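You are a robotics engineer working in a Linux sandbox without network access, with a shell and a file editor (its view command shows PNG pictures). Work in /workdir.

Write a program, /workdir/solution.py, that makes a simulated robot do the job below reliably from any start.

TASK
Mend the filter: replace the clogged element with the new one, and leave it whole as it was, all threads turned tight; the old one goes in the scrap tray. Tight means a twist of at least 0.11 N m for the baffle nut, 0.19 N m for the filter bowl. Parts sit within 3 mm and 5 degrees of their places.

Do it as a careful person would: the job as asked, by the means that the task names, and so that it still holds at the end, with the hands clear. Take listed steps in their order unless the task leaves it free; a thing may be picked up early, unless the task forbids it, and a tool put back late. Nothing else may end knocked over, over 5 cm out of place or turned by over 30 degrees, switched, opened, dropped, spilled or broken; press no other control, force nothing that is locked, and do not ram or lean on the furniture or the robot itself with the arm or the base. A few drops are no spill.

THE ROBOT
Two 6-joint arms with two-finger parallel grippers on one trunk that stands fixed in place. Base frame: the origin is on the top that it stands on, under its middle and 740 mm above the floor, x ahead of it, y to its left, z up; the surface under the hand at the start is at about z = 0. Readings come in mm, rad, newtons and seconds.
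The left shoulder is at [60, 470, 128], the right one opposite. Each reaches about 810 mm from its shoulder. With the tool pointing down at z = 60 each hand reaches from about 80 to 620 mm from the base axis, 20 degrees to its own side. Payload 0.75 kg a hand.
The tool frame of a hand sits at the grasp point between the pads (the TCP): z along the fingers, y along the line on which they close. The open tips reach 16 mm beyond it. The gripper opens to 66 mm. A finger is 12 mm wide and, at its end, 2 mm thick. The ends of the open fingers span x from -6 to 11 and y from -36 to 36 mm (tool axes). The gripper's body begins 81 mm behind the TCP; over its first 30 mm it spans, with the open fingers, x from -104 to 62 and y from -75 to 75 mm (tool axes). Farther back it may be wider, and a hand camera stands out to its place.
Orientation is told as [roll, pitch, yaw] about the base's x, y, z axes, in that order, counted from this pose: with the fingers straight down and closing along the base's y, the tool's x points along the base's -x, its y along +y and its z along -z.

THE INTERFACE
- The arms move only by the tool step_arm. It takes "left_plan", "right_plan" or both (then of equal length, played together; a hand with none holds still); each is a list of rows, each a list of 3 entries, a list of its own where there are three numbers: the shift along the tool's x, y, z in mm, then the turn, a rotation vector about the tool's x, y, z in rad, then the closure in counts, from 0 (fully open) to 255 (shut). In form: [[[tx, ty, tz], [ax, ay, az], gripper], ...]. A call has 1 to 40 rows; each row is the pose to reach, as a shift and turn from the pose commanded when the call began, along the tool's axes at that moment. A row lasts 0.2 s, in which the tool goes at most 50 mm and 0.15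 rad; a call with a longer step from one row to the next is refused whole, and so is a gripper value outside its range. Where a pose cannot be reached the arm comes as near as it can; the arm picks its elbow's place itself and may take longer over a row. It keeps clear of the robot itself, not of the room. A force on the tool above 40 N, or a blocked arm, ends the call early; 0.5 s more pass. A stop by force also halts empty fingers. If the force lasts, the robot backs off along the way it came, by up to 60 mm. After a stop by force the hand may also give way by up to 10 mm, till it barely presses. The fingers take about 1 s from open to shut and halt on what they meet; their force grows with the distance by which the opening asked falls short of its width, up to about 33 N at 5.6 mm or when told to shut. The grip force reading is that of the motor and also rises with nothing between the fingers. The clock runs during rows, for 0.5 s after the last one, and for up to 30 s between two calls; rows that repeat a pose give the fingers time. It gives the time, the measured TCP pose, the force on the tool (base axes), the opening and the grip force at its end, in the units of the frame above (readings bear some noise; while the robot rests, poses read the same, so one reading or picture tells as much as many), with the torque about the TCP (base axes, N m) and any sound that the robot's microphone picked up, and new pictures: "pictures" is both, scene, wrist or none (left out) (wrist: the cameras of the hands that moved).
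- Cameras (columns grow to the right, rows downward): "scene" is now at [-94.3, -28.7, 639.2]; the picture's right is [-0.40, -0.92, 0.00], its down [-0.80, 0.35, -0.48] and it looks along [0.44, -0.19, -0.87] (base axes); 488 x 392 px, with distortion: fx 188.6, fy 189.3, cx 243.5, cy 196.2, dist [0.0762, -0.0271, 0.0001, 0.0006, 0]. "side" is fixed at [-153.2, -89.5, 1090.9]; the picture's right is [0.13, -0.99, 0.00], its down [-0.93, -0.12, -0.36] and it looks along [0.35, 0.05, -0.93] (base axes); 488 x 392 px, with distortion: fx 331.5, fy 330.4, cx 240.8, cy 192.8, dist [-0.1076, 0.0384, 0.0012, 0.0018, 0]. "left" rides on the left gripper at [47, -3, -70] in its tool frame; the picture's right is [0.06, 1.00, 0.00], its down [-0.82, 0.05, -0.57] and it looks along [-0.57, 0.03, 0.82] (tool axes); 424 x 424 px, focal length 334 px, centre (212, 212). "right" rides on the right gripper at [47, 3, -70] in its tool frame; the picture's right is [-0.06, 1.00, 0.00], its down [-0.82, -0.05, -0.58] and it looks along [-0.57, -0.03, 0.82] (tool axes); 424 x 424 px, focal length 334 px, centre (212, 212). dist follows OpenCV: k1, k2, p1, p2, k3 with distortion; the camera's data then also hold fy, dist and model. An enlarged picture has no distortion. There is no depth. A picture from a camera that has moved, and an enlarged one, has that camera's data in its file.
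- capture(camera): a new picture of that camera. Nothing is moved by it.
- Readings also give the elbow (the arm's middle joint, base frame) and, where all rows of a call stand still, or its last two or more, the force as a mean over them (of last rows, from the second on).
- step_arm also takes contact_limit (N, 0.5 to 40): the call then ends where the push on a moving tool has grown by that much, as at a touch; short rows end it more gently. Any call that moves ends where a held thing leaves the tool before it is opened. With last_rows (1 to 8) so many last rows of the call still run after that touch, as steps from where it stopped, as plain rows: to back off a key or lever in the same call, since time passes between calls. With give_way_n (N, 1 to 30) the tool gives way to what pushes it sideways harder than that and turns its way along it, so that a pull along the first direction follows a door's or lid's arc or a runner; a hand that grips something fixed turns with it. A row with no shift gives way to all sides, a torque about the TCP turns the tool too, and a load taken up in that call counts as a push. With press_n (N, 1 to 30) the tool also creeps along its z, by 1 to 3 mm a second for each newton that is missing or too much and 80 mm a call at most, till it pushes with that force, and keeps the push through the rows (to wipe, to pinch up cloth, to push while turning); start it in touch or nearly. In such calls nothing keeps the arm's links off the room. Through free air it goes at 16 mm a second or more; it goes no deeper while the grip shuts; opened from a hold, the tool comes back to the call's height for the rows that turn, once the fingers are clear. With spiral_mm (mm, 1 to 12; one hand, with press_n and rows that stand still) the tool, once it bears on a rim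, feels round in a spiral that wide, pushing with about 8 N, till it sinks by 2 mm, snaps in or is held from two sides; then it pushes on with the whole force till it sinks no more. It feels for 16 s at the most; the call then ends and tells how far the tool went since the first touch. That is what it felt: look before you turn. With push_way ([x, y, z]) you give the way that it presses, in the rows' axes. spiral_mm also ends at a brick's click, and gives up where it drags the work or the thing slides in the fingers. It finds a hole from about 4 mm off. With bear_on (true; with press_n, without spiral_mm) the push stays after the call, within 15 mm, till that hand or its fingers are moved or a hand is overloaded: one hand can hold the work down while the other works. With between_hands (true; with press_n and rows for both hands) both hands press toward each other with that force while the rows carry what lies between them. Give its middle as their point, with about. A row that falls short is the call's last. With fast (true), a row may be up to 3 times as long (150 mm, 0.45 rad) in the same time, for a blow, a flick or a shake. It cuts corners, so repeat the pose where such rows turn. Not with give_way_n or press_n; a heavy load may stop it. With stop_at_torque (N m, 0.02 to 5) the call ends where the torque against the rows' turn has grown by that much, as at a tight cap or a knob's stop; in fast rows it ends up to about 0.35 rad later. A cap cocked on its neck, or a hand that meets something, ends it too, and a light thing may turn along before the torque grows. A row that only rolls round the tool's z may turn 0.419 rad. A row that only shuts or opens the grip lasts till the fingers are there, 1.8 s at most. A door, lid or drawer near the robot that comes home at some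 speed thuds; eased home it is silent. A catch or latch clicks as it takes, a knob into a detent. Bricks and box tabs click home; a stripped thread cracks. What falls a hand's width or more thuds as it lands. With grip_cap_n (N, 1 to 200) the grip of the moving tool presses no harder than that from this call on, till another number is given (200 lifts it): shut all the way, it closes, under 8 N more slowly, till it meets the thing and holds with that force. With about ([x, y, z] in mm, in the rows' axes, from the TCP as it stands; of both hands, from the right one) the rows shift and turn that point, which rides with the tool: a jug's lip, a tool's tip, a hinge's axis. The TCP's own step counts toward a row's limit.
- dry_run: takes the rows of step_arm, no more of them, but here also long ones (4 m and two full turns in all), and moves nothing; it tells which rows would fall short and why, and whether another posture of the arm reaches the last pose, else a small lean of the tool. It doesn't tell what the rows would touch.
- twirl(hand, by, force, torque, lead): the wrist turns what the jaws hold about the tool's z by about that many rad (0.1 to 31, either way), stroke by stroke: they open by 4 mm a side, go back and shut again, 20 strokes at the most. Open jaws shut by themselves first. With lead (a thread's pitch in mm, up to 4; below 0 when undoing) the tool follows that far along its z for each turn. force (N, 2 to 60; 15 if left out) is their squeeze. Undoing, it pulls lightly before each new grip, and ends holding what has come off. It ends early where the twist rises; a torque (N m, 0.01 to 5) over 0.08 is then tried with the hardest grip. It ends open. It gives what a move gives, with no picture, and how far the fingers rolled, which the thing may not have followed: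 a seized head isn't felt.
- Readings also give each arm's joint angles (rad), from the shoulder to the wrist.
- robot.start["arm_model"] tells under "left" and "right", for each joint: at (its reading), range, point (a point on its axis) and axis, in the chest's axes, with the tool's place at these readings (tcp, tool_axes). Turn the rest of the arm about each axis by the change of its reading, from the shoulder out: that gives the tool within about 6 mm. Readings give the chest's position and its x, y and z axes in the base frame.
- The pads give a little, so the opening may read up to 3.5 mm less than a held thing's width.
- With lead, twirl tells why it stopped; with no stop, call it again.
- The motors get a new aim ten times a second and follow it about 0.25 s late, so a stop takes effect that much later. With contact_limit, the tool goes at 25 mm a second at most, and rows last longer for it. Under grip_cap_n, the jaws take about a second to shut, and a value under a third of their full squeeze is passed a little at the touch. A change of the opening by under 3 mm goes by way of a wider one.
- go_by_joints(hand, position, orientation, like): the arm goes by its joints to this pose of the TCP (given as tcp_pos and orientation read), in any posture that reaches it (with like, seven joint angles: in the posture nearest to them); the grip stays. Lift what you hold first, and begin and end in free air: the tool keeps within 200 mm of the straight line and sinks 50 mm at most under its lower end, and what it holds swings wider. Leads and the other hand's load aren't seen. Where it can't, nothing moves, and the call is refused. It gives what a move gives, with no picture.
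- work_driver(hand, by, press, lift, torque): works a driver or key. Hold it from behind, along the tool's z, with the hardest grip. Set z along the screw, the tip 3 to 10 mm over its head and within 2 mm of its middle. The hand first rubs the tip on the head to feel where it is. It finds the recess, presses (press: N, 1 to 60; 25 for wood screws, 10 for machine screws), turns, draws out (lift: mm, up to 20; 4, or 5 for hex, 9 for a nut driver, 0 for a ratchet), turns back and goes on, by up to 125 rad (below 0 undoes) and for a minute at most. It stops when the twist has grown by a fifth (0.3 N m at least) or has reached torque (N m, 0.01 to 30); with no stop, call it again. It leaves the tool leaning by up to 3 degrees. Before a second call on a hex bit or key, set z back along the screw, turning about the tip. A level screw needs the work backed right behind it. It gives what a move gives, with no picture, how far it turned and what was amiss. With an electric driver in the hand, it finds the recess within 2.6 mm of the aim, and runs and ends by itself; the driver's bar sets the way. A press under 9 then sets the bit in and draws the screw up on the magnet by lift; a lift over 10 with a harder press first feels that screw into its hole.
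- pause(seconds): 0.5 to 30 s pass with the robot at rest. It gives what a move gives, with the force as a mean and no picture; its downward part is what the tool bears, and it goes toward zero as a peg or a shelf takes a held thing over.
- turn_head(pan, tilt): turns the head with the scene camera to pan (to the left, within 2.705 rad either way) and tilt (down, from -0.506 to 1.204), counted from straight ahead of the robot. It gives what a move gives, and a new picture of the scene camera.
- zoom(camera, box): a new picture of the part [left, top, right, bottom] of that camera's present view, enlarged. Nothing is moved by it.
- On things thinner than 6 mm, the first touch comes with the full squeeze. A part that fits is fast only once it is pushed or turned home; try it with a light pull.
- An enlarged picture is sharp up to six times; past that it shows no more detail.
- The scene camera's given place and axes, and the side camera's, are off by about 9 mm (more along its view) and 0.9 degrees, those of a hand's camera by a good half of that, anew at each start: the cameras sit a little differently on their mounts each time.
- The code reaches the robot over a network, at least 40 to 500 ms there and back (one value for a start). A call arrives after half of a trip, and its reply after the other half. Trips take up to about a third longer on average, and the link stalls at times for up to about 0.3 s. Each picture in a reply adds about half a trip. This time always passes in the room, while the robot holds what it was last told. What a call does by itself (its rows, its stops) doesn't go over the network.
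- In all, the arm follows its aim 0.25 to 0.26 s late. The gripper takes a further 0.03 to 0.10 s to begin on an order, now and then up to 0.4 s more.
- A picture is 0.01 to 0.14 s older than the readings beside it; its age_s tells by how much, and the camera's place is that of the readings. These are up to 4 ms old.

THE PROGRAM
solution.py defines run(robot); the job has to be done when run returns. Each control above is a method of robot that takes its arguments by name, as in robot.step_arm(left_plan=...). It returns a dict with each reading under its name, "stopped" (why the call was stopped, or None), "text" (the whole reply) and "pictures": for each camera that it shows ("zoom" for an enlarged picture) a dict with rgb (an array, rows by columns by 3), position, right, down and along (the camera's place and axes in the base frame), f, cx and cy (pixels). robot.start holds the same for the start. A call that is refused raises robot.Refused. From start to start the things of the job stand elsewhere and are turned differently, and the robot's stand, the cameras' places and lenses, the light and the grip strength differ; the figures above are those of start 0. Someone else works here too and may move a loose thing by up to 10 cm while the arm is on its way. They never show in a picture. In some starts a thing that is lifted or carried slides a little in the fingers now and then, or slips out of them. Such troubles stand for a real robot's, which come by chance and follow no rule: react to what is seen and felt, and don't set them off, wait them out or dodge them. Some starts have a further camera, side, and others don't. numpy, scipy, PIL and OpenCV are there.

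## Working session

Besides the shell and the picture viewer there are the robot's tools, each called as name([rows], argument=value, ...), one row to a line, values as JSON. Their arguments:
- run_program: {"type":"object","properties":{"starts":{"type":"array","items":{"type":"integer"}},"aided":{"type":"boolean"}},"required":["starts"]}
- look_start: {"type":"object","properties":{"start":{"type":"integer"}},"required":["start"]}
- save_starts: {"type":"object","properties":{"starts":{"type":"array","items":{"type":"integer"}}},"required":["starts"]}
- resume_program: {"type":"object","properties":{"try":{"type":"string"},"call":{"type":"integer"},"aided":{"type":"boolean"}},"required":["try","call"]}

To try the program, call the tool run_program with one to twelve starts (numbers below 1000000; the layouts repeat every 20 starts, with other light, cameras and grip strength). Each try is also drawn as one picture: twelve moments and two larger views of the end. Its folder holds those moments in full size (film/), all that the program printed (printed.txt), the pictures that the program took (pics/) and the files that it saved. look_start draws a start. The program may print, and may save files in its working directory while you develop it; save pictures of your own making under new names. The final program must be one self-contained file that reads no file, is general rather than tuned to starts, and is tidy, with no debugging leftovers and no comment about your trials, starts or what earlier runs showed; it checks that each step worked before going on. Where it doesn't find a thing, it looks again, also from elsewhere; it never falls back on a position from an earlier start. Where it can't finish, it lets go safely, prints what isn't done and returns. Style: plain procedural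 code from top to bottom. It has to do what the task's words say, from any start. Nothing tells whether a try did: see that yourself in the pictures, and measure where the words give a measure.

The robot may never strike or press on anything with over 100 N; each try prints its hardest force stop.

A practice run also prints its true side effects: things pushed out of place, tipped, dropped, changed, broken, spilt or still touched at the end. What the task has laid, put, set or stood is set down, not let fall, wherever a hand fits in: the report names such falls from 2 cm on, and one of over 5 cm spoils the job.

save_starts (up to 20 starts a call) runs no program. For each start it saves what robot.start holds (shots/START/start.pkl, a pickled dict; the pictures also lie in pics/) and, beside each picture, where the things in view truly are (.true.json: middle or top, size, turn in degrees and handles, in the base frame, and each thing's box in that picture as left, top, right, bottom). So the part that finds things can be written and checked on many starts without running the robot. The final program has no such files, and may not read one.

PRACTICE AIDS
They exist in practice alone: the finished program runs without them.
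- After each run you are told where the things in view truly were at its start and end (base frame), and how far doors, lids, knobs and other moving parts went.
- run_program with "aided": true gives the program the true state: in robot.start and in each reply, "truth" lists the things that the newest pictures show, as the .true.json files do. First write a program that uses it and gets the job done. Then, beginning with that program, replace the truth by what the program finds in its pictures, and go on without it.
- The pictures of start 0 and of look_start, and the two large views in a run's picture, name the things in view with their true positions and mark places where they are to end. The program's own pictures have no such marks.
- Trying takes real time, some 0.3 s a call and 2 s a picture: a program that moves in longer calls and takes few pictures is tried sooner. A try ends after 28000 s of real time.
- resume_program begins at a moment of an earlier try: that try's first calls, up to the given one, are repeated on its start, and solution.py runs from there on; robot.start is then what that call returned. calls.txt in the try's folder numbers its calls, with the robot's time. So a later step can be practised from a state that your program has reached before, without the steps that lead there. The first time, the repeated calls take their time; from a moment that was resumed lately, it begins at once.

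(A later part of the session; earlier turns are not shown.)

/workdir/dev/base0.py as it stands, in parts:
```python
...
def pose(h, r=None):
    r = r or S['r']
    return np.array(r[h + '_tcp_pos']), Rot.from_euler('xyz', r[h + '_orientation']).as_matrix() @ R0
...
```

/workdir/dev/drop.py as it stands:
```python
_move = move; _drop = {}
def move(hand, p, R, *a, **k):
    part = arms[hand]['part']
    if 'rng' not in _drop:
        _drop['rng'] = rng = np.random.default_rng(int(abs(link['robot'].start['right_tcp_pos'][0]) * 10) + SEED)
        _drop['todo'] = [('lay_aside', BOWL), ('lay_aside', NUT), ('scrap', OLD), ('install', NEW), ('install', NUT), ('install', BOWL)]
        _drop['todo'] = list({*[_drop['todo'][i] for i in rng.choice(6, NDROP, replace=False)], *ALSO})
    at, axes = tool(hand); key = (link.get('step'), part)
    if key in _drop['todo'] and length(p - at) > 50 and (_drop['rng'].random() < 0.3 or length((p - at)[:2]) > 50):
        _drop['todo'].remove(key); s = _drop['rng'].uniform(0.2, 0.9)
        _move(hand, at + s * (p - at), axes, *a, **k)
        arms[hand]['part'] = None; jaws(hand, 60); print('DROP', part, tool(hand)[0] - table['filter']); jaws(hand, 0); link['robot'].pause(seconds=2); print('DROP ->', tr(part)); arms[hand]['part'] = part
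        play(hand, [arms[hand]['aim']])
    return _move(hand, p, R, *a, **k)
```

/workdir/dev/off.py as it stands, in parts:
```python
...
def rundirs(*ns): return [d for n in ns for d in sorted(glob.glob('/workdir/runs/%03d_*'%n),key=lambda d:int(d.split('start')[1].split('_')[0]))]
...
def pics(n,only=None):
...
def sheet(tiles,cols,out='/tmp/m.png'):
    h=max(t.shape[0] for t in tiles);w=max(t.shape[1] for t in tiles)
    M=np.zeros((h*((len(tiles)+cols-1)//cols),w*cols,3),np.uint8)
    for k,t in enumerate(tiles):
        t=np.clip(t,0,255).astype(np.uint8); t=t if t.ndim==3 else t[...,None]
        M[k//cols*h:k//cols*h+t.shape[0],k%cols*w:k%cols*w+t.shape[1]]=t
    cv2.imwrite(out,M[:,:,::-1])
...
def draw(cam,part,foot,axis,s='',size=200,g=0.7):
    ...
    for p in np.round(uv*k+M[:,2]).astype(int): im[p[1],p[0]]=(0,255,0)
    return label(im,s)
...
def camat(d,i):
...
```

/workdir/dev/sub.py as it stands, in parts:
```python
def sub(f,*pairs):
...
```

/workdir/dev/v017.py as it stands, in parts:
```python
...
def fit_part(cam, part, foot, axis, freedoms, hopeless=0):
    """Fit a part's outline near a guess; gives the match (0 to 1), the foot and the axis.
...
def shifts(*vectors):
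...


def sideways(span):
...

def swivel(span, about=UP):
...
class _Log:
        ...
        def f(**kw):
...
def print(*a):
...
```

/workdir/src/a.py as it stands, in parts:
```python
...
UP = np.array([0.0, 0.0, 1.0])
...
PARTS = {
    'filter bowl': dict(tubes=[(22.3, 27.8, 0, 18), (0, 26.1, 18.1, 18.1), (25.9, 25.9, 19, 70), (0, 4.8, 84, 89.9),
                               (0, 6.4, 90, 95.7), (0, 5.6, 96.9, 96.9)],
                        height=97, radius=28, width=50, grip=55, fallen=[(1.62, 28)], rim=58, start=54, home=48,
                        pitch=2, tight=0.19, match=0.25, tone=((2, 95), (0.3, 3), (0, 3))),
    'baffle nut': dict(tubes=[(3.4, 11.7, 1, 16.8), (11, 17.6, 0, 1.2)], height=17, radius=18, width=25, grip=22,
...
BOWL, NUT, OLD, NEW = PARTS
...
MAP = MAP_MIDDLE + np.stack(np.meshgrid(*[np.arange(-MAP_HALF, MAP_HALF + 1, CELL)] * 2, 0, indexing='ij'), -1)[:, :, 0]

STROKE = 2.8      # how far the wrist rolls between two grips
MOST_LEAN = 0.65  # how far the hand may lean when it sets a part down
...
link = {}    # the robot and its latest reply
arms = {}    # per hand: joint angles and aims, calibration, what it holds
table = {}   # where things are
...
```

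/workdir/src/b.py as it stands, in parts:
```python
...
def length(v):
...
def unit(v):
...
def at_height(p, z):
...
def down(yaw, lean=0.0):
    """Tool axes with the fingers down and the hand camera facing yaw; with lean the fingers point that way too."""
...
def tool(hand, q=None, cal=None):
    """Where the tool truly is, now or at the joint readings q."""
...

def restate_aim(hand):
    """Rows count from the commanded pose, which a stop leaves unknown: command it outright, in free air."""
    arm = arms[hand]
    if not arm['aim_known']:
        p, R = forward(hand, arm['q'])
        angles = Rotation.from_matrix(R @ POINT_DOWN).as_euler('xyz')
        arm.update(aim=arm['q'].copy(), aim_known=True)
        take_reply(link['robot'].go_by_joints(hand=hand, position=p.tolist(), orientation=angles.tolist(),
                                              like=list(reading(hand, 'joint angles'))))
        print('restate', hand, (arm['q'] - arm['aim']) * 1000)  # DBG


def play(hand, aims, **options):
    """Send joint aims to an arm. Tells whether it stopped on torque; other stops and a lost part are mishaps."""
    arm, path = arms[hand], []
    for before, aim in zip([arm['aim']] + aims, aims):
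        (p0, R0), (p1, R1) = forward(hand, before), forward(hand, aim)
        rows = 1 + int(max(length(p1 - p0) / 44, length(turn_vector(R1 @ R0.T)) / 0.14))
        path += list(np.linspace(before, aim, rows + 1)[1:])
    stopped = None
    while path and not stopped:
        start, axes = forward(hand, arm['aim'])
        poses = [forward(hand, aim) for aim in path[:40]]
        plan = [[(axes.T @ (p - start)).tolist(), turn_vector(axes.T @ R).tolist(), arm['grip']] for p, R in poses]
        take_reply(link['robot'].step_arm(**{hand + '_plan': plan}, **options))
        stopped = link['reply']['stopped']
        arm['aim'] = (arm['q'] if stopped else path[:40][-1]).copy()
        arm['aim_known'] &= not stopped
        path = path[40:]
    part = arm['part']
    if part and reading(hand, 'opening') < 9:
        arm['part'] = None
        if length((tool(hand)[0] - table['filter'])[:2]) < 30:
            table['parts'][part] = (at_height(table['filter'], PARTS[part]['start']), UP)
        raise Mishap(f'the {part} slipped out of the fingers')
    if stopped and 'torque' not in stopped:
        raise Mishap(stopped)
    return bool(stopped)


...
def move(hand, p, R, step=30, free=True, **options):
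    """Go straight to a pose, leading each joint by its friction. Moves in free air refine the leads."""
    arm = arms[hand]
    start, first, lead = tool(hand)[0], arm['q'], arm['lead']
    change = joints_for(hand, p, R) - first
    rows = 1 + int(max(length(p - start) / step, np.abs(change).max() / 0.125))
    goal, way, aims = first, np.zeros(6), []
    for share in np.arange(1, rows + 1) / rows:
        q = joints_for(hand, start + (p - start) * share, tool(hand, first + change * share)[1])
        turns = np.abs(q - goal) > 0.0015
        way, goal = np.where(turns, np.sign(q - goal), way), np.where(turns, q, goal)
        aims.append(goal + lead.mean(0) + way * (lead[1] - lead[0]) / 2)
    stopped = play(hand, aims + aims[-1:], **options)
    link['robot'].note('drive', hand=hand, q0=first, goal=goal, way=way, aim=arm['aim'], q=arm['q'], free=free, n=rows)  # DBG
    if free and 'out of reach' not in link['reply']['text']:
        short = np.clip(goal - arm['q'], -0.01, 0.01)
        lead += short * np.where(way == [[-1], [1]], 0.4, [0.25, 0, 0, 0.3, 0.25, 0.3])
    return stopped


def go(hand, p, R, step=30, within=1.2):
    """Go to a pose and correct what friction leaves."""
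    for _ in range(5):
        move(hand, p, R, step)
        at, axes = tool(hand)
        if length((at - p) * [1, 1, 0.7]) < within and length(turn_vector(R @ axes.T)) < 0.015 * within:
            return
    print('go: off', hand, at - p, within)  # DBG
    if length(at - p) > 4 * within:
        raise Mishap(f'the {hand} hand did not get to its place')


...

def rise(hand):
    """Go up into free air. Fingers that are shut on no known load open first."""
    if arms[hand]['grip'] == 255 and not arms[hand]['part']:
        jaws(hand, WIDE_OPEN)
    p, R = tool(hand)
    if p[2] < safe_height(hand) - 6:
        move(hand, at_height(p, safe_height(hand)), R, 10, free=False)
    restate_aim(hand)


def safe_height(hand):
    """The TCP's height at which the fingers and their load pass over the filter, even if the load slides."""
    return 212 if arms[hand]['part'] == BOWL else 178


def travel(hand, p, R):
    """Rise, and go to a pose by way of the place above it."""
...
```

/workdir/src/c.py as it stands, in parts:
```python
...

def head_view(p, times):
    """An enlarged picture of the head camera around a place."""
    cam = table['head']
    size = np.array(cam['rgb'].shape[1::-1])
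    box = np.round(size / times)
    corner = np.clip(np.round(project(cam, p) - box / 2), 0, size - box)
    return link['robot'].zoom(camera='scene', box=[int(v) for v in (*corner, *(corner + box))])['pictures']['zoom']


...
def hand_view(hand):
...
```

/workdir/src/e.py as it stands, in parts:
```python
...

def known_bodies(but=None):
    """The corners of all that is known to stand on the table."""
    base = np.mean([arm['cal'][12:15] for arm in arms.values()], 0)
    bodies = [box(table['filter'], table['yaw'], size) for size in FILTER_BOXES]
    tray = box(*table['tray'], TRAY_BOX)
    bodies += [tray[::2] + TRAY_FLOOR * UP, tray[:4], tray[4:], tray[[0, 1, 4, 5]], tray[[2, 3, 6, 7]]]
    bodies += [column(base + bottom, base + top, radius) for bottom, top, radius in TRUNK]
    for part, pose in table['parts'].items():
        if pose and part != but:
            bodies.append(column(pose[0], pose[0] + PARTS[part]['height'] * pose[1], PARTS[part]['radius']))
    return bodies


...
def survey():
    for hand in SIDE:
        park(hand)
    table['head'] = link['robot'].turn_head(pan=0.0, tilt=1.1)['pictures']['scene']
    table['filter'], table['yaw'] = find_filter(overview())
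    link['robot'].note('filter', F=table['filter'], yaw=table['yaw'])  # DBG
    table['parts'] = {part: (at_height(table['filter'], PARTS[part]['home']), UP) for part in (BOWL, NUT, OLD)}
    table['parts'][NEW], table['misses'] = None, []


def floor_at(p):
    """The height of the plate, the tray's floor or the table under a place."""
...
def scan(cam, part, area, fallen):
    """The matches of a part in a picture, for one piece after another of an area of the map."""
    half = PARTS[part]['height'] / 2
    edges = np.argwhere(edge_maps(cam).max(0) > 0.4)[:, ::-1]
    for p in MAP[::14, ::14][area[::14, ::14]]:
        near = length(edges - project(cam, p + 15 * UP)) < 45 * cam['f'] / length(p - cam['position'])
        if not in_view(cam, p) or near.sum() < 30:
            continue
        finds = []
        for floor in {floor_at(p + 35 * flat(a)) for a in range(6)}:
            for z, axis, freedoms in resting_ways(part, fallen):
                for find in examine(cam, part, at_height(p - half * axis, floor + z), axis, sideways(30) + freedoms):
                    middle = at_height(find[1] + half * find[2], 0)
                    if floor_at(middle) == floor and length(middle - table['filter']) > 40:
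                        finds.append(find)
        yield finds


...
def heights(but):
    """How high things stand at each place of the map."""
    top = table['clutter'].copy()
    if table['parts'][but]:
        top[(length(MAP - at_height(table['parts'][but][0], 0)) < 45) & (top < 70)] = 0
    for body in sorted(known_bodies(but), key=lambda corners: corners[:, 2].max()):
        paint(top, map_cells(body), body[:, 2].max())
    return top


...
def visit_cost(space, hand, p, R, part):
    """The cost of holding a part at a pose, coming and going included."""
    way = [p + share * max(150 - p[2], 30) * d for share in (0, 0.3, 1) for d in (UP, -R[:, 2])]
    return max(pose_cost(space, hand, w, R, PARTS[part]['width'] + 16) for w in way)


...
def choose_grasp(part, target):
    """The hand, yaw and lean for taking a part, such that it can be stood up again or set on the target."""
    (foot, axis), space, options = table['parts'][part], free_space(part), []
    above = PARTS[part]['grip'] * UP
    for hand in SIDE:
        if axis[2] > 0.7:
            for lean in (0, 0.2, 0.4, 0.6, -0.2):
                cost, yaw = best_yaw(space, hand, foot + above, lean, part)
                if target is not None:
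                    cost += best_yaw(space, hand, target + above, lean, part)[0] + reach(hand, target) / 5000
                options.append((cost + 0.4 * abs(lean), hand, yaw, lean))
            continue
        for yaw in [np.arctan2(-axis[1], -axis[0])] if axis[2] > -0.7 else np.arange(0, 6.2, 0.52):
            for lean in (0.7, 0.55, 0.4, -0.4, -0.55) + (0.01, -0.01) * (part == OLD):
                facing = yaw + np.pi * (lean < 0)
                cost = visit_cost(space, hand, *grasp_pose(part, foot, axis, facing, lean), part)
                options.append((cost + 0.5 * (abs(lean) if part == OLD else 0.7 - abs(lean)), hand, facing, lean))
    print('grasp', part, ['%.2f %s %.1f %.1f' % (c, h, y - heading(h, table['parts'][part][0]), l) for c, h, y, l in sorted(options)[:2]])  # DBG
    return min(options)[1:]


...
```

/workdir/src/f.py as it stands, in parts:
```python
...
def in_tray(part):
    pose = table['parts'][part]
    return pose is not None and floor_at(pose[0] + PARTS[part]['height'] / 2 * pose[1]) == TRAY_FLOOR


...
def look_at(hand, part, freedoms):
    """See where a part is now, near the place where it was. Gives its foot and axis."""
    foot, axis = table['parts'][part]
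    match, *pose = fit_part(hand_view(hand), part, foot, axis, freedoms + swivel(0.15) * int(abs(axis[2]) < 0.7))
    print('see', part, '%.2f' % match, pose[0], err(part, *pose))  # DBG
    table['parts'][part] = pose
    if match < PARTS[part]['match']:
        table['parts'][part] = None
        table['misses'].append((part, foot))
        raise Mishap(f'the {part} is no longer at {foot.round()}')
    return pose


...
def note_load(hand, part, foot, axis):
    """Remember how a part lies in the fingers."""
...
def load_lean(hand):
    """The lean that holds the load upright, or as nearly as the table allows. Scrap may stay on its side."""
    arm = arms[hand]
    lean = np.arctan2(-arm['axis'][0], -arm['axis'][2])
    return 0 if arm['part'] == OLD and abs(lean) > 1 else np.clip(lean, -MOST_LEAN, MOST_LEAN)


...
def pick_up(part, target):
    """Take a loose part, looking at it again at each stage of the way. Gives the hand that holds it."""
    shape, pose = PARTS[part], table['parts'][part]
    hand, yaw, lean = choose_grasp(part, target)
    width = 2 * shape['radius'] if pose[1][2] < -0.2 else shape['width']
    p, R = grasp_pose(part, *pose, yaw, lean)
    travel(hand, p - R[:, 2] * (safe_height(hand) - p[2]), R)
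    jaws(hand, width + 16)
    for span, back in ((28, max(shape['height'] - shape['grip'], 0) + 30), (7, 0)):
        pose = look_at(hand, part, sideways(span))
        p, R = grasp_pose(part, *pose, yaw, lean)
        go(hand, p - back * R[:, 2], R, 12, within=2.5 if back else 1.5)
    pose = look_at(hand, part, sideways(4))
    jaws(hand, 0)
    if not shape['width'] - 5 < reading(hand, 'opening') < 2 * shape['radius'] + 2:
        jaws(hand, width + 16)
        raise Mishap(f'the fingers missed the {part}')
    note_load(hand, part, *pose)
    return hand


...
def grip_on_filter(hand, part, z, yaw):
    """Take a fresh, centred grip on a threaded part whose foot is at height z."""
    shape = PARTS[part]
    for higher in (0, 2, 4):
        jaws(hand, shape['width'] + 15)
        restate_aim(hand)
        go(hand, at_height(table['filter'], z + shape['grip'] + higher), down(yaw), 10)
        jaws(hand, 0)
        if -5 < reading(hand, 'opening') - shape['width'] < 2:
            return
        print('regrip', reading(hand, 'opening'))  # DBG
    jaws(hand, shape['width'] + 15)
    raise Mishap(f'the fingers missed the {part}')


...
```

View /tmp/m.png

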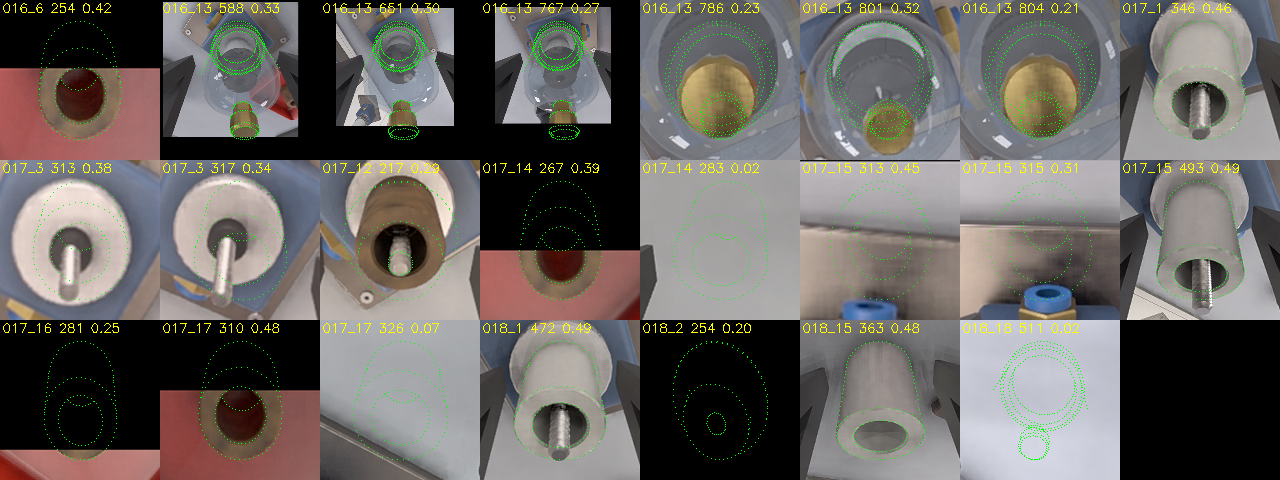

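```bash
cd /workdir && cat > /tmp/t5.py <<'EOF'
exec(open('/workdir/dev/off.py').read())
import re
def coarse(cam,k):
    return dict({a:b for a,b in cam.items() if a!='edges'}, rgb=cv2.resize(cam['rgb'],None,fx=k,fy=k,interpolation=cv2.INTER_AREA), f=cam['f']*k, cx=(cam['cx']+.5)*k-.5, cy=(cam['cy']+.5)*k-.5)
tiles=[]
for d in rundirs(17,18):
    F0=pics(d,lambda j,c:j==0)[0][2]['T'].get(BOWL)
    for l in open(d+'/out.txt'):
        m=re.match(r'\[(\d+)\] see (\w+ \w+) ([\d.]+) \[(.*?)\] err \[(.*?)\] tilt (\d+)',l)
        if m and int(m[6])>45 and F0:
            foot=np.array(m[4].split(),float); e=np.array(m[5].split(),float); part=m[2]
            if length(e)>20 or foot[2]<10: continue
            cam=camat(d,int(m[1])); c=np.array(cam['T'][part]['centre'])-at_height(F0['centre'],0)+table['filter']; axis=unit(c+e-foot); H=PARTS[part]['height']
            cc=coarse(cam,length(foot-cam['position'])/cam['f']/0.9); t0=time.time()
            tl=swivel(0.25,unit(np.cross(UP,axis)))
            m1,f1,a1=fit_part(cc,part,foot,axis,sideways(7)+swivel(0.15)+tl); t1=time.time()
            m2,f2,a2=fit_part(cam,part,f1,a1,sideways(2)+shifts(7*unit(f1+H/2*a1-cam['position'])))
            print(d[-11:],m[1],part[:5],m[3],e,'| %.2f'%m1,(f1+H/2*a1-c).round(1),'%d/%s'%(np.degrees(np.arccos(a1[2])),m[6]),'%.1fs | %.2f'%(t1-t0,m2),(f2+H/2*a2-c).round(1))
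            if float(m[3])<0.5: tiles.append(draw(cam,part,f1,a1,'%s %.2f'%(m[1],m1),160))
sheet(tiles,8)
EOF
python /tmp/t5.py
```

```text
/017_start1 125 filte 0.45 [-5.6 -0.3 -1.4] | 0.44 [-5.7 -1.7 -1.6] 91/93 1.9s | 0.45 [-5.5 -3.6 -2.9]
/017_start1 127 filte 0.53 [-6.2  1.5 -1.4] | 0.53 [-6.2  1.3 -1.5] 92/93 1.6s | 0.53 [-6.3  2.  -1.2]
/017_start1 129 filte 0.45 [-6.5  1.1 -1.4] | 0.52 [-6.7  1.6 -1.4] 92/93 1.6s | 0.49 [-6.8  2.1 -0.9]
/017_start3 258 clogg 0.46 [-2.3 -1.3 -0. ] | 0.46 [-2.3 -1.2  0.2] 91/90 0.4s | 0.47 [-2.3 -1.2 -1.3]
/017_start3 260 clogg 0.49 [-2.3 -1.3 -0. ] | 0.66 [-2.1 -1.3 -0.2] 88/90 0.4s | 0.59 [-2.3 -1.2  0.4]
/017_start3 262 clogg 0.70 [-2.8 -0.9 -0. ] | 0.71 [-3.1 -0.9 -0.4] 86/90 0.4s | 0.72 [-3.4 -0.8  0.9]
/017_start3 283 clogg 0.41 [-0.3  1.2 -0. ] | 0.36 [-0.5  0.4  0.8] 96/90 0.5s | 0.37 [-0.5  0.4  0.7]
017_start15 630 filte 0.49 [ 0.3  0.8 -1.4] | 0.49 [ 0.2  0.5 -1.5] 92/93 1.8s | 0.50 [ 3.   0.6 -4. ]
017_start15 632 filte 0.56 [-0.5  1.8 -1.4] | 0.55 [-0.5  1.8 -1.4] 92/93 1.9s | 0.57 [-0.   1.8 -1.7]
017_start15 635 filte 0.50 [ 1.2  2.4 -1.4] | 0.57 [ 1.2  2.3 -1.4] 92/93 1.8s | 0.52 [ 0.9  2.3 -1. ]
017_start17 135 filte 0.45 [-0.   1.  -1.4] | 0.45 [ 0.   0.9 -1.4] 92/93 1.8s | 0.46 [-0.6  1.9 -2.3]
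017_start17 137 filte 0.53 [-0.9  2.3 -1.4] | 0.52 [-0.9  2.3 -1.4] 92/93 1.8s | 0.53 [-0.6  1.8 -1.1]
017_start17 140 filte 0.36 [-1.3  3.5 -1.4] | 0.45 [-2.8  3.7 -1.3] 93/93 1.7s | 0.38 [-2.1  2.6 -0.7]
/018_start0 325 new e 0.57 [-2.6 -6.4 -0. ] | 0.57 [-2.4 -6.5 -0. ] 89/90 0.4s | 0.59 [ 1.5 -5.5 -4.3]
/018_start0 327 new e 0.41 [-3.6 -8.3 -0. ] | 0.52 [-4.7 -7.7 -0.2] 88/90 0.4s | 0.59 [ 3.4 -5.4 -4.2]
/018_start0 329 new e 0.26 [-6.6 -6.7 -0. ] | 0.46 [ 0.5 -7.7  1.3] 100/90 0.4s | 0.39 [ 2.  -7.5  0.2]
/018_start0 351 new e 0.57 [ 0.6  0.2 -0. ] | 0.55 [0.6 0.3 0. ] 90/90 0.5s | 0.58 [-4.3 -1.2 -5. ]
/018_start1 133 filte 0.46 [-3.6 -3.  -1.4] | 0.46 [-3.8 -2.9 -1.3] 93/93 1.7s | 0.47 [-3.1 -4.3 -3.5]
/018_start1 135 filte 0.48 [-4.2 -2.9 -1.4] | 0.48 [-4.5 -2.6 -1.3] 93/93 1.7s | 0.49 [-4.6 -2.4 -1.2]
/018_start1 137 filte 0.36 [-5.5 -1.9 -1.4] | 0.49 [-4.8 -2.  -1.2] 94/93 1.6s | 0.41 [-4.9 -1.9 -0.7]
/018_start1 174 filte 0.47 [-1.3 -8.6 -1.4] | 0.47 [-2.8 -8.3 -1.2] 94/93 1.8s | 0.47 [-1.5 -8.8 -2.3]
/018_start1 176 filte 0.51 [-1.6 -7.3 -1.4] | 0.56 [-1.9 -7.1 -1.3] 93/93 1.7s | 0.57 [-2.5 -6.9 -0.8]
/018_start1 178 filte 0.36 [-1.3 -6.7 -1.4] | 0.43 [ 0.7 -7.4 -1.1] 95/93 1.7s | 0.36 [ 0.6 -7.2 -0.8]
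/018_start1 397 new e 0.62 [-0.9  1.7 -0. ] | 0.62 [-0.9  1.8  0.2] 91/90 0.6s | 0.62 [-1.   2.7 -2.8]
/018_start1 421 new e 0.62 [-0.3 -0.  -0. ] | 0.63 [-0.1  1.2  0.4] 93/90 0.5s | 0.67 [ 0.4  5.  -5.7]
/018_start1 423 new e 0.64 [-1.1  1.5 -0. ] | 0.65 [-1.2  2.1  0.2] 92/90 0.4s | 0.64 [-1.   2.1 -0.4]
/018_start1 425 new e 0.50 [-1.2  2.2 -0. ] | 0.55 [-0.9  2.7  0.2] 91/90 0.4s | 0.49 [-1.4  1.1  1.3]
/018_start1 515 baffl 0.71 [-3.7  2.5 -0.1] | 0.76 [-4.5  2.3 -1.3] 103/105 0.5s | 0.76 [-5.   2.2 -1.7]
/018_start1 521 baffl 0.69 [-4.8  2.2 -0.1] | 0.80 [-5.3  2.2 -0.7] 105/105 0.4s | 0.74 [-5.6  1.9 -0.9]
/018_start1 534 baffl 0.60 [-3.6  2.7 -0.1] | 0.64 [-4.3  2.6 -1.2] 103/105 0.5s | 0.67 [-4.2  2.8 -1.3]
/018_start1 540 baffl 0.65 [-4.3  2.3 -0.1] | 0.75 [-5.1  2.3 -1.1] 104/105 0.4s | 0.71 [-5.2  2.1 -1.4]
/018_start1 546 baffl 0.62 [-4.3  2.4 -0.1] | 0.71 [-5.4  2.3 -1.1] 104/105 0.4s | 0.67 [-5.1  2.2 -1. ]
/018_start2 362 new e 0.64 [-1.8 -0.6 -0. ] | 0.66 [-1.6 -0.5  0.3] 92/90 0.5s | 0.68 [ 0.5  2.7 -5.9]
/018_start2 364 new e 0.65 [-1.6  0.3 -0. ] | 0.65 [-1.4  0.5  0.1] 91/90 0.3s | 0.66 [-0.5  1.8 -2.1]
/018_start2 366 new e 0.57 [-1.5  0.9 -0. ] | 0.56 [-1.3  1.3  0.2] 92/90 0.4s | 0.54 [-0.9  2.  -1.1]
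/018_start2 465 baffl 0.46 [-2.7  0.2 -0.5] | 0.46 [-2.6 -0.3 -0.5] 178/180 0.5s | 0.47 [-2.2 -0.8 -1.5]
/018_start2 467 baffl 0.51 [-2.9  3.8 -0.5] | 0.61 [-2.7  3.2 -0.5] 178/180 0.4s | 0.51 [-2.3  2.6 -1.3]
/018_start2 469 baffl 0.43 [-3.1  4.6 -0.5] | 0.60 [-3.2  4.5 -0.5] 178/180 0.5s | 0.45 [-2.8  3.8 -1. ]
/018_start2 485 baffl 0.57 [-0.1  1.3 -0.1] | 0.57 [-0.2  1.5  0.4] 110/105 0.6s | 0.57 [-0.1  1.3 -1.8]
/018_start2 488 baffl 0.69 [ 0.  -0.6 -0.1] | 0.72 [ 0.2 -0.3 -0.9] 104/105 0.6s | 0.74 [ 2.5  2.7 -5.6]
/018_start2 490 baffl 0.71 [-0.8  1.5 -0.1] | 0.78 [-0.5  2.  -1.1] 104/105 0.4s | 0.77 [-0.5  1.8 -0.9]
/018_start2 492 baffl 0.66 [-0.9  1.6 -0.1] | 0.78 [-0.6  2.6 -1.1] 104/105 0.4s | 0.74 [-0.9  1.7 -0.5]
018_start15 136 filte 0.48 [ 1.1  0.5 -1.4] | 0.48 [ 1.2  0.7 -1.3] 93/93 1.8s | 0.48 [ 1.1 -0.2 -2.5]
018_start15 138 filte 0.48 [ 0.7  0.5 -1.4] | 0.52 [ 0.7  1.  -1.3] 93/93 1.7s | 0.53 [ 0.7  1.5 -0.4]
018_start15 140 filte 0.42 [-0.1  1.8 -1.4] | 0.50 [ 0.4  1.5 -1.3] 93/93 1.7s | 0.46 [ 0.3  2.  -0.6]
018_start15 324 clogg 0.74 [-1.  -1.4 -0. ] | 0.75 [-1.  -1.4 -0.2] 88/90 0.6s | 0.75 [-1.1 -1.1 -1.9]
018_start15 326 clogg 0.77 [-1.5 -0.4 -0. ] | 0.73 [-1.2 -0.7 -0.3] 87/90 0.3s | 0.74 [-1.3 -0.5 -0.3]
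018_start15 328 clogg 0.76 [-1.8  0.  -0. ] | 0.78 [-1.5 -0.3 -0.4] 86/90 0.3s | 0.78 [-1.5 -0.2 -0.7]
018_start15 346 clogg 0.61 [-0.  -0.1 -0. ] | 0.61 [-0.1 -0.2  0.2] 91/90 0.5s | 0.62 [ 0.  -0.1 -0.2]
018_start15 392 new e 0.44 [-0.   3.9 -4. ] | 0.45 [ 0.8  8.3 -5.5] 77/74 0.4s | 0.44 [-0.2  3.9 -2. ]
018_start15 394 new e 0.37 [-2.7  1.1 -4. ] | 0.60 [-2.2  1.4 -2.2] 104/74 0.4s | 0.59 [-2.3 -1.1 -0.3]
018_start15 416 new e 0.49 [-1.8 -8.4 -4. ] | 0.65 [-1.4 -4.3 -5.6] 76/74 0.5s | 0.65 [-1.8 -4.9 -6.6]
018_start15 418 new e 0.35 [-0.4 -2.6 -4. ] | 0.54 [-0.6 -4.3 -5.7] 75/74 0.4s | 0.55 [-0.  -0.4 -1.5]
018_start15 450 new e 0.45 [ 0.2  4.6 -4. ] | 0.59 [-0.7  0.7 -2. ] 106/74 0.5s | 0.60 [-0.4  1.5 -3. ]
018_start15 452 new e 0.37 [-2.2  0.7 -4. ] | 0.59 [-2.1  0.8 -2.2] 104/74 0.4s | 0.60 [-2.4 -2.2  0.2]
018_start15 486 new e 0.48 [-1.9 -8.1 -4. ] | 0.62 [-1.8 -4.3 -5.6] 76/74 0.5s | 0.63 [-1.8 -4.7 -6.3]
018_start15 488 new e 0.32 [-0.9 -3.2 -4. ] | 0.56 [-1.1 -4.9 -5.8] 75/74 0.5s | 0.55 [-0.5 -0.9 -1.4]
018_start18 137 filte 0.46 [ 0.5  2.5 -1.4] | 0.46 [ 0.3  2.6 -1.5] 92/93 1.6s | 0.47 [ 0.1  3.  -1.6]
018_start18 139 filte 0.54 [-0.6  4.1 -1.4] | 0.55 [-0.7  4.2 -1.4] 93/93 1.7s | 0.55 [-0.2  3.9 -0.9]
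018_start18 141 filte 0.35 [-0.8  5.4 -1.4] | 0.43 [-0.1  4.6 -1.5] 91/93 1.5s | 0.40 [ 1.2  3.6 -0.6]
018_start19 334 new e 0.55 [ 0.3  0.5 -0.7] | 0.63 [ 0.5 -0.6 -0.7] 0/180 0.3s | 0.55 [ 0.3  0.4 -0.8]
018_start19 371 baffl 0.62 [ 2.2 -1.1 -0.1] | 0.65 [ 1.9 -1.  -0.6] 106/105 0.5s | 0.65 [ 2.1 -1.1 -0.3]
018_start19 373 baffl 0.65 [ 2.3 -0.7 -0.1] | 0.74 [ 2.  -1.2 -1. ] 104/105 0.4s | 0.74 [ 2.6 -0.4  0.1]
018_start19 375 baffl 0.57 [ 2.5 -1.1 -0.1] | 0.72 [ 1.6 -2.1 -1.4] 102/105 0.4s | 0.66 [3.3 0.4 1.3]
```

View /tmp/m.png

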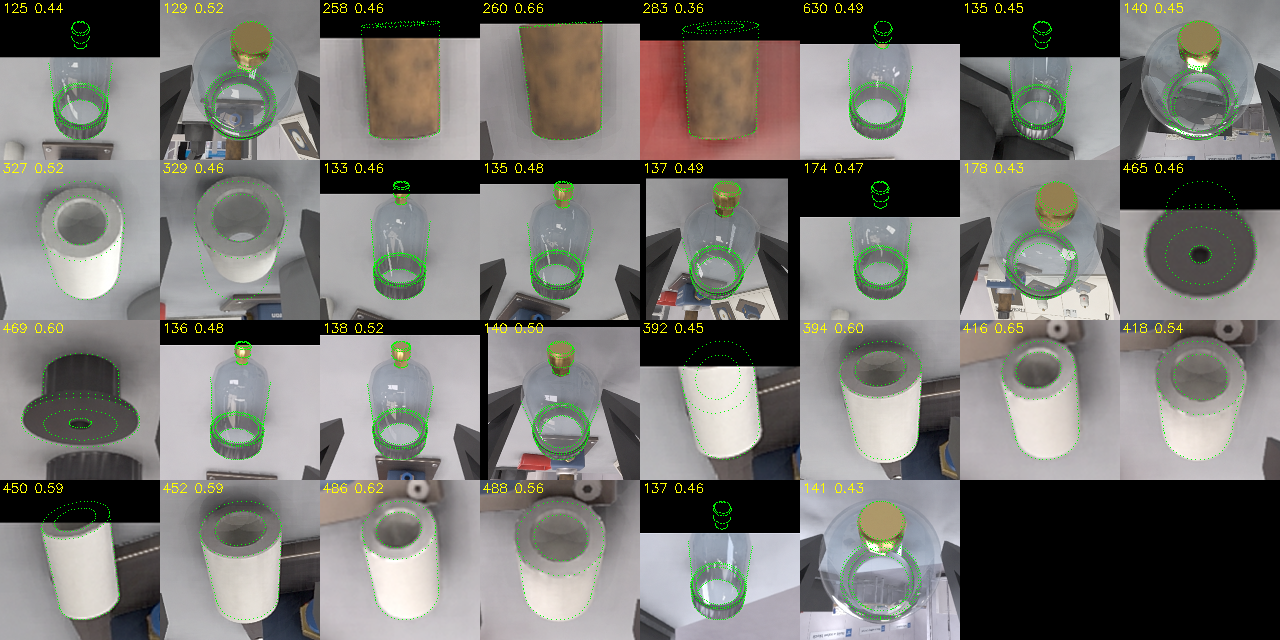

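```bash
cd /workdir && cat dev/sub.py && cat > /tmp/ed.py <<'EOF'
exec(open('/workdir/dev/sub.py').read())
sub('src/b.py', '''    stopped = None
    while path and not stopped:
''', '''    stopped, cut_short = None, False
    while path and not cut_short:
''', '''        arm['aim'] = (arm['q'] if stopped else path[:40][-1]).copy()
        arm['aim_known'] &= not stopped
''', '''        cut_short = bool(stopped) or 'out of reach' in link['reply']['text']
        arm['aim'] = (arm['q'] if cut_short else path[:40][-1]).copy()
        arm['aim_known'] &= not cut_short
''', "    if free and 'out of reach' not in link['reply']['text']:", "    if free and arm['aim_known']:",
'''    for _ in range(5):
        move(hand, p, R, step)
''', '''    for _ in range(5):
        restate_aim(hand)
        move(hand, p, R, step)
''')
sub('src/c.py', '''def head_view(''', '''def shrunk(cam, scale):
    rgb = cv2.resize(cam['rgb'], None, fx=scale, fy=scale, interpolation=cv2.INTER_AREA)
    cx, cy = ((cam[name] + 0.5) * scale - 0.5 for name in ('cx', 'cy'))
    return dict(cam, rgb=rgb, f=cam['f'] * scale, cx=cx, cy=cy)


def head_view(''')
sub('src/e.py', '''    if table['parts'][but]:
        top[(length(MAP - at_height(table['parts'][but][0], 0)) < 45) & (top < 70)] = 0
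''', '''    if table['parts'][but]:
        size = PARTS[but]['height'] / 2 + 30
        top[(length(MAP - at_height(middle_of(but, *table['parts'][but]), 0)) < size) & (top < 1.5 * size)] = 0
''', '''def known_bodies(''', '''def middle_of(part, foot, axis):
    return foot + PARTS[part]['height'] / 2 * axis


def known_bodies(''', "middle = at_height(find[1] + half * find[2], 0)", "middle = at_height(middle_of(part, *find[1:]), 0)",
"    table['parts'][NEW], table['misses'] = None, []", "    table['parts'][NEW], table['misses'], table['failed grasps'] = None, [], []",
"    way = [p + share * max(150 - p[2], 30) * d for share in (0, 0.3, 1) for d in (UP, -R[:, 2])]",
"    way = [p + share * (CLEAR - p[2]) * d for share in (0, 0.25, 0.6, 1) for d in (UP, R[:, 2] / R[2, 2])]",
'''            for lean in (0.7, 0.55, 0.4, -0.4, -0.55) + (0.01, -0.01) * (part == OLD):
''', '''            for lean in (0.7, 0.55, -0.55, 0.01, -0.01):
''', "options.append((cost + 0.5 * (abs(lean) if part == OLD else 0.7 - abs(lean)), hand, facing, lean))",
"options.append((cost + (abs(lean) if part == OLD else 0.7 - abs(lean)), hand, facing, lean))",
'''    return min(options)[1:]
''', '''    failed = [grasp for place, grasp in table['failed grasps'] if length(place - middle_of(part, foot, axis)) < 20]
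    return min((cost + failed.count((hand, lean)), hand, yaw, lean) for cost, hand, yaw, lean in options)[1:]
''')
sub('src/a.py', "STROKE = 2.8 ", "CLEAR = 178       # the TCP's height at which the fingers pass over the filter\nSTROKE = 2.8 ")
sub('src/b.py', '''    """The TCP's height at which the fingers and their load pass over the filter, even if the load slides."""
    return 212 if arms[hand]['part'] == BOWL else 178''', '''    """The TCP's height for travelling; the bowl needs more room, for it may slide far down."""
    return CLEAR + 34 * (arms[hand]['part'] == BOWL)''')
sub('src/f.py', "floor_at(pose[0] + PARTS[part]['height'] / 2 * pose[1])", "floor_at(middle_of(part, *pose))",
'''    foot, axis = table['parts'][part]
    match, *pose = fit_part(hand_view(hand), part, foot, axis, freedoms + swivel(0.15) * int(abs(axis[2]) < 0.7))
''', '''    cam, (foot, axis) = hand_view(hand), table['parts'][part]
    if axis[2] < 0.7:
        cam = shrunk(cam, min(1, 1.1 * length(foot - cam['position']) / cam['f']))
    if abs(axis[2]) < 0.7:
        freedoms = freedoms + swivel(0.15) + swivel(0.2, unit(np.cross(UP, axis)))
    match, *pose = fit_part(cam, part, foot, axis, freedoms)
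''', '''    """The lean that holds the load upright, or as nearly as the table allows. Scrap may stay on its side."""
''', '''    """The lean that holds the load as upright as the table allows. A load held crosswise stays on its side."""
''', "    return 0 if arm['part'] == OLD and abs(lean) > 1 else", "    return 0 if 1.4 < abs(lean) < 2.1 else",
'''    travel(hand, p - R[:, 2] * (safe_height(hand) - p[2]), R)
''', '''    table['failed grasps'].append((middle_of(part, *pose), (hand, lean)))
    travel(hand, p + (CLEAR - p[2]) * R[:, 2] / R[2, 2], R)
''', '''    note_load(hand, part, *pose)
    return hand
''', '''    table['failed grasps'].clear()
    note_load(hand, part, *pose)
    return hand
''', '''    rise(hand)
    look_at(hand, part, sideways(20))
''', '''    p, R = tool(hand)
    move(hand, p - 80 * R[:, 2], R, 10, free=False)
    look_at(hand, part, sideways(20))
''', '''        restate_aim(hand)
        go(hand, at_height(table['filter'], z + shape['grip'] + higher)''', '''        go(hand, at_height(table['filter'], z + shape['grip'] + higher)''')
EOF
python /tmp/ed.py; echo "SEED = 0; NDROP = 2; ALSO = [('install', NEW), ('install', NUT)]" > /tmp/x.py; tools/build.sh dev/drop.py /tmp/x.py; grep -n "Mishap\|DROP\|found\|grasp" runs/018_start{2,18,19}/out.txt | cut -c10-150
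```

```text
def sub(f,*pairs):
    s=open(f).read()
    for a,b in zip(pairs[::2],pairs[1::2]):
        assert s.count(a)==1,(f,a,s.count(a)); s=s.replace(a,b)
    open(f,'w').write(s)
def swap(f,name,new):
    import re
    s=open(f).read(); m=re.search(r'^def %s\(.*?(?=\n\n\n|\Z)'%name,s,re.S|re.M); assert m,name
    open(f,'w').write((s[:m.start()]+new.strip('\n')+s[m.end():]).rstrip('\n').replace('\n'*6,'\n'*3)+('\n' if f.endswith('f.py') else '\n\n\n'))
start2/out.txt:21:[222] DROP baffle nut [-105.63  124.81  181.42]
start2/out.txt:22:[224] DROP -> ([190.0, 104.0], -17.0, 0, 0.0)
start2/out.txt:23:[225] Mishap: the baffle nut slipped out of the fingers.
start2/out.txt:25:{422s}[232] found baffle nut ['0.67'] err [-1.6 -0.2 -0.5] tilt 0
start2/out.txt:26:[232] grasp baffle nut ['0.17 left -0.3 0.4', '0.25 left -0.3 0.2']
start2/out.txt:34:[254] Mishap: the baffle nut is no longer at [166. 230.   0.].
start2/out.txt:36:{479s}[263] found baffle nut ['0.66'] err [-2.7 -0.7 -0.5] tilt 0
start2/out.txt:37:[263] grasp baffle nut ['0.00 left -0.0 0.0', '0.08 left -0.0 -0.2']
start2/out.txt:46:[286] grasp clogged element ['0.08 right -0.0 0.0', '0.16 right -0.0 0.2']
start2/out.txt:56:{573s}[326] found new element ['0.69'] err [-1.8  0.1  0. ] tilt 0
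start2/out.txt:57:[326] grasp new element ['0.17 left 0.3 0.0', '0.20 left 0.3 0.2']
start2/out.txt:62:[337] DROP new element [-17.34 101.5  176.17]
start2/out.txt:63:[339] DROP -> ([40.0, 229.0], 146.0, 90, -1.0)
start2/out.txt:64:[340] Mishap: the new element slipped out of the fingers.
start2/out.txt:66:{635s}[359] found new element ['0.65', '0.65'] err [-3.1 -1.8 -0. ] tilt 90
start2/out.txt:67:[359] grasp new element ['0.15 left 2.6 0.4', '0.30 left 5.7 -0.4']
start2/out.txt:75:[383] grasp new element ['0.11 left -0.0 0.0', '0.19 left -0.0 0.2']
start2/out.txt:86:[428] grasp baffle nut ['0.13 left 0.9 0.0', '0.24 left -0.6 0.2']
start2/out.txt:91:[440] DROP baffle nut [-174.15  103.33  178.99]
start2/out.txt:92:[442] DROP -> ([98.0, 137.0], -165.0, 180, 0.0)
start2/out.txt:93:[443] Mishap: the baffle nut slipped out of the fingers.
start2/out.txt:95:{787s}[462] found baffle nut ['0.57', '0.50', '0.50'] err [-2.  -1.1 -0.5] tilt 180
start2/out.txt:96:[462] grasp baffle nut ['0.00 left 6.6 0.7', '0.00 left 7.1 0.7']
start2/out.txt:106:[485] grasp baffle nut ['0.11 left 1.8 0.6', '0.15 left 1.8 0.4']
start2/out.txt:114:[510] grasp baffle nut ['0.11 left -0.0 0.0', '0.19 left -0.0 0.2']
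start2/out.txt:128:[640] grasp filter bowl ['0.11 left -0.0 0.0', '0.11 right -0.0 0.0']
start18/out.txt:14:[111] DROP filter bowl [-85.04  14.   210.31]
start18/out.txt:15:[113] DROP -> ([-14.0, 259.0], -137.0, 93, -10.0)
start18/out.txt:16:[114] Mishap: the filter bowl slipped out of the fingers.
start18/out.txt:18:{221s}[133] found filter bowl ['0.52'] err [ 2.2  0.7 -1.4] tilt 93
start18/out.txt:19:[133] grasp filter bowl ['2.25 left 4.6 0.7', '2.33 left 4.6 0.6']
start18/out.txt:27:[155] grasp filter bowl ['0.00 left -0.0 0.0', '0.08 left -0.0 -0.2']
start18/out.txt:43:[283] grasp clogged element ['0.20 left -0.0 0.2', '0.23 right -0.0 0.4']
start18/out.txt:53:{587s}[320] found new element ['0.63'] err [ 0.2 -0.9  0. ] tilt 0
start18/out.txt:54:[320] grasp new element ['0.10 left 0.3 0.0', '0.16 left -0.0 0.2']
start18/out.txt:58:[331] DROP new element [-38.42  99.73  78.14]
start18/out.txt:59:[333] DROP -> ([239.0, 219.0], -142.0, 0, 0.0)
start18/out.txt:60:[334] Mishap: the new element slipped out of the fingers.
start18/out.txt:62:{611s}[342] found new element ['0.66'] err [ 0.1 -1.2  0. ] tilt 0
start18/out.txt:63:[342] grasp new element ['0.08 left -0.0 0.0', '0.16 left -0.0 0.2']
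start18/out.txt:74:[372] grasp baffle nut ['0.08 left -0.0 0.0', '0.16 left -0.0 -0.2']
start18/out.txt:78:[383] DROP baffle nut [  2.66  30.98 178.19]
start18/out.txt:79:[385] DROP -> ([362.0, 558.0], -46.0, 0, 0.0)
start18/out.txt:80:[386] Mishap: the baffle nut slipped out of the fingers.
start18/out.txt:82:{685s}[400] found baffle nut ['0.78'] err [ -5.1 -10.   -0.5] tilt 0
start18/out.txt:83:[400] grasp baffle nut ['0.08 left -0.0 0.0', '0.16 left -0.0 -0.2']
start18/out.txt:97:[506] grasp filter bowl ['0.08 left -0.0 0.0', '0.16 left -0.0 -0.2']
start18/out.txt:100:[511] Mishap: the filter bowl is no longer at [ 93. 117.   0.].
start18/out.txt:102:{878s}[518] found filter bowl ['0.57'] err [ 0.5  0.5 -0.5] tilt 0
start18/out.txt:103:[518] grasp filter bowl ['0.20 left -0.6 0.0', '0.23 left 1.2 -0.2']
start19/out.txt:26:[225] grasp clogged element ['0.06 right -0.0 0.0', '0.14 right -0.0 -0.2']
start19/out.txt:30:[237] DROP clogged element [ -1.14  -0.01 116.18]
start19/out.txt:31:[239] DROP -> ([164.0, 0.0], -88.0, 0, 58.0)
start19/out.txt:32:[240] Mishap: the clogged element slipped out of the fingers.
start19/out.txt:34:[240] grasp clogged element ['0.06 right -0.0 0.0', '0.14 right -0.0 -0.2']
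start19/out.txt:44:{436s}[275] found new element ['0.73'] err [-0.8 -0.8  0. ] tilt 0
start19/out.txt:45:[275] grasp new element ['0.10 left -0.0 0.0', '0.18 left -0.0 -0.2']
start19/out.txt:50:[286] DROP new element [  4.41  37.17 175.68]
start19/out.txt:51:[288] DROP -> ([198.0, 207.0], -15.0, 180, 0.0)
start19/out.txt:52:[289] Mishap: the new element slipped out of the fingers.
start19/out.txt:54:{471s}[297] found new element ['0.74'] err [-2.1 -1.   0. ] tilt 180
start19/out.txt:55:[297] grasp new element ['0.10 left -0.0 0.0', '0.18 left -0.0 0.2']
start19/out.txt:66:[335] grasp baffle nut ['0.09 left -0.0 0.0', '0.17 left -0.0 0.2']
start19/out.txt:71:[346] DROP baffle nut [ 17.46  69.68 179.4 ]
start19/out.txt:72:[348] DROP -> ([190.0, 156.0], 152.0, 105, -10.0)
start19/out.txt:73:[349] Mishap: the baffle nut slipped out of the fingers.
start19/out.txt:75:{566s}[368] found baffle nut ['0.57', '0.56', '0.46'] err [-2.5 -2.3 -0.1] tilt 105
start19/out.txt:76:[368] grasp baffle nut ['0.36 left -1.0 0.4', '0.50 left 2.2 -0.4']
start19/out.txt:84:[390] grasp baffle nut ['0.09 left -0.0 0.0', '0.17 left -0.0 0.2']
start19/out.txt:102:[517] grasp filter bowl ['0.09 left -0.0 0.0', '0.17 left -0.0 0.2']
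```

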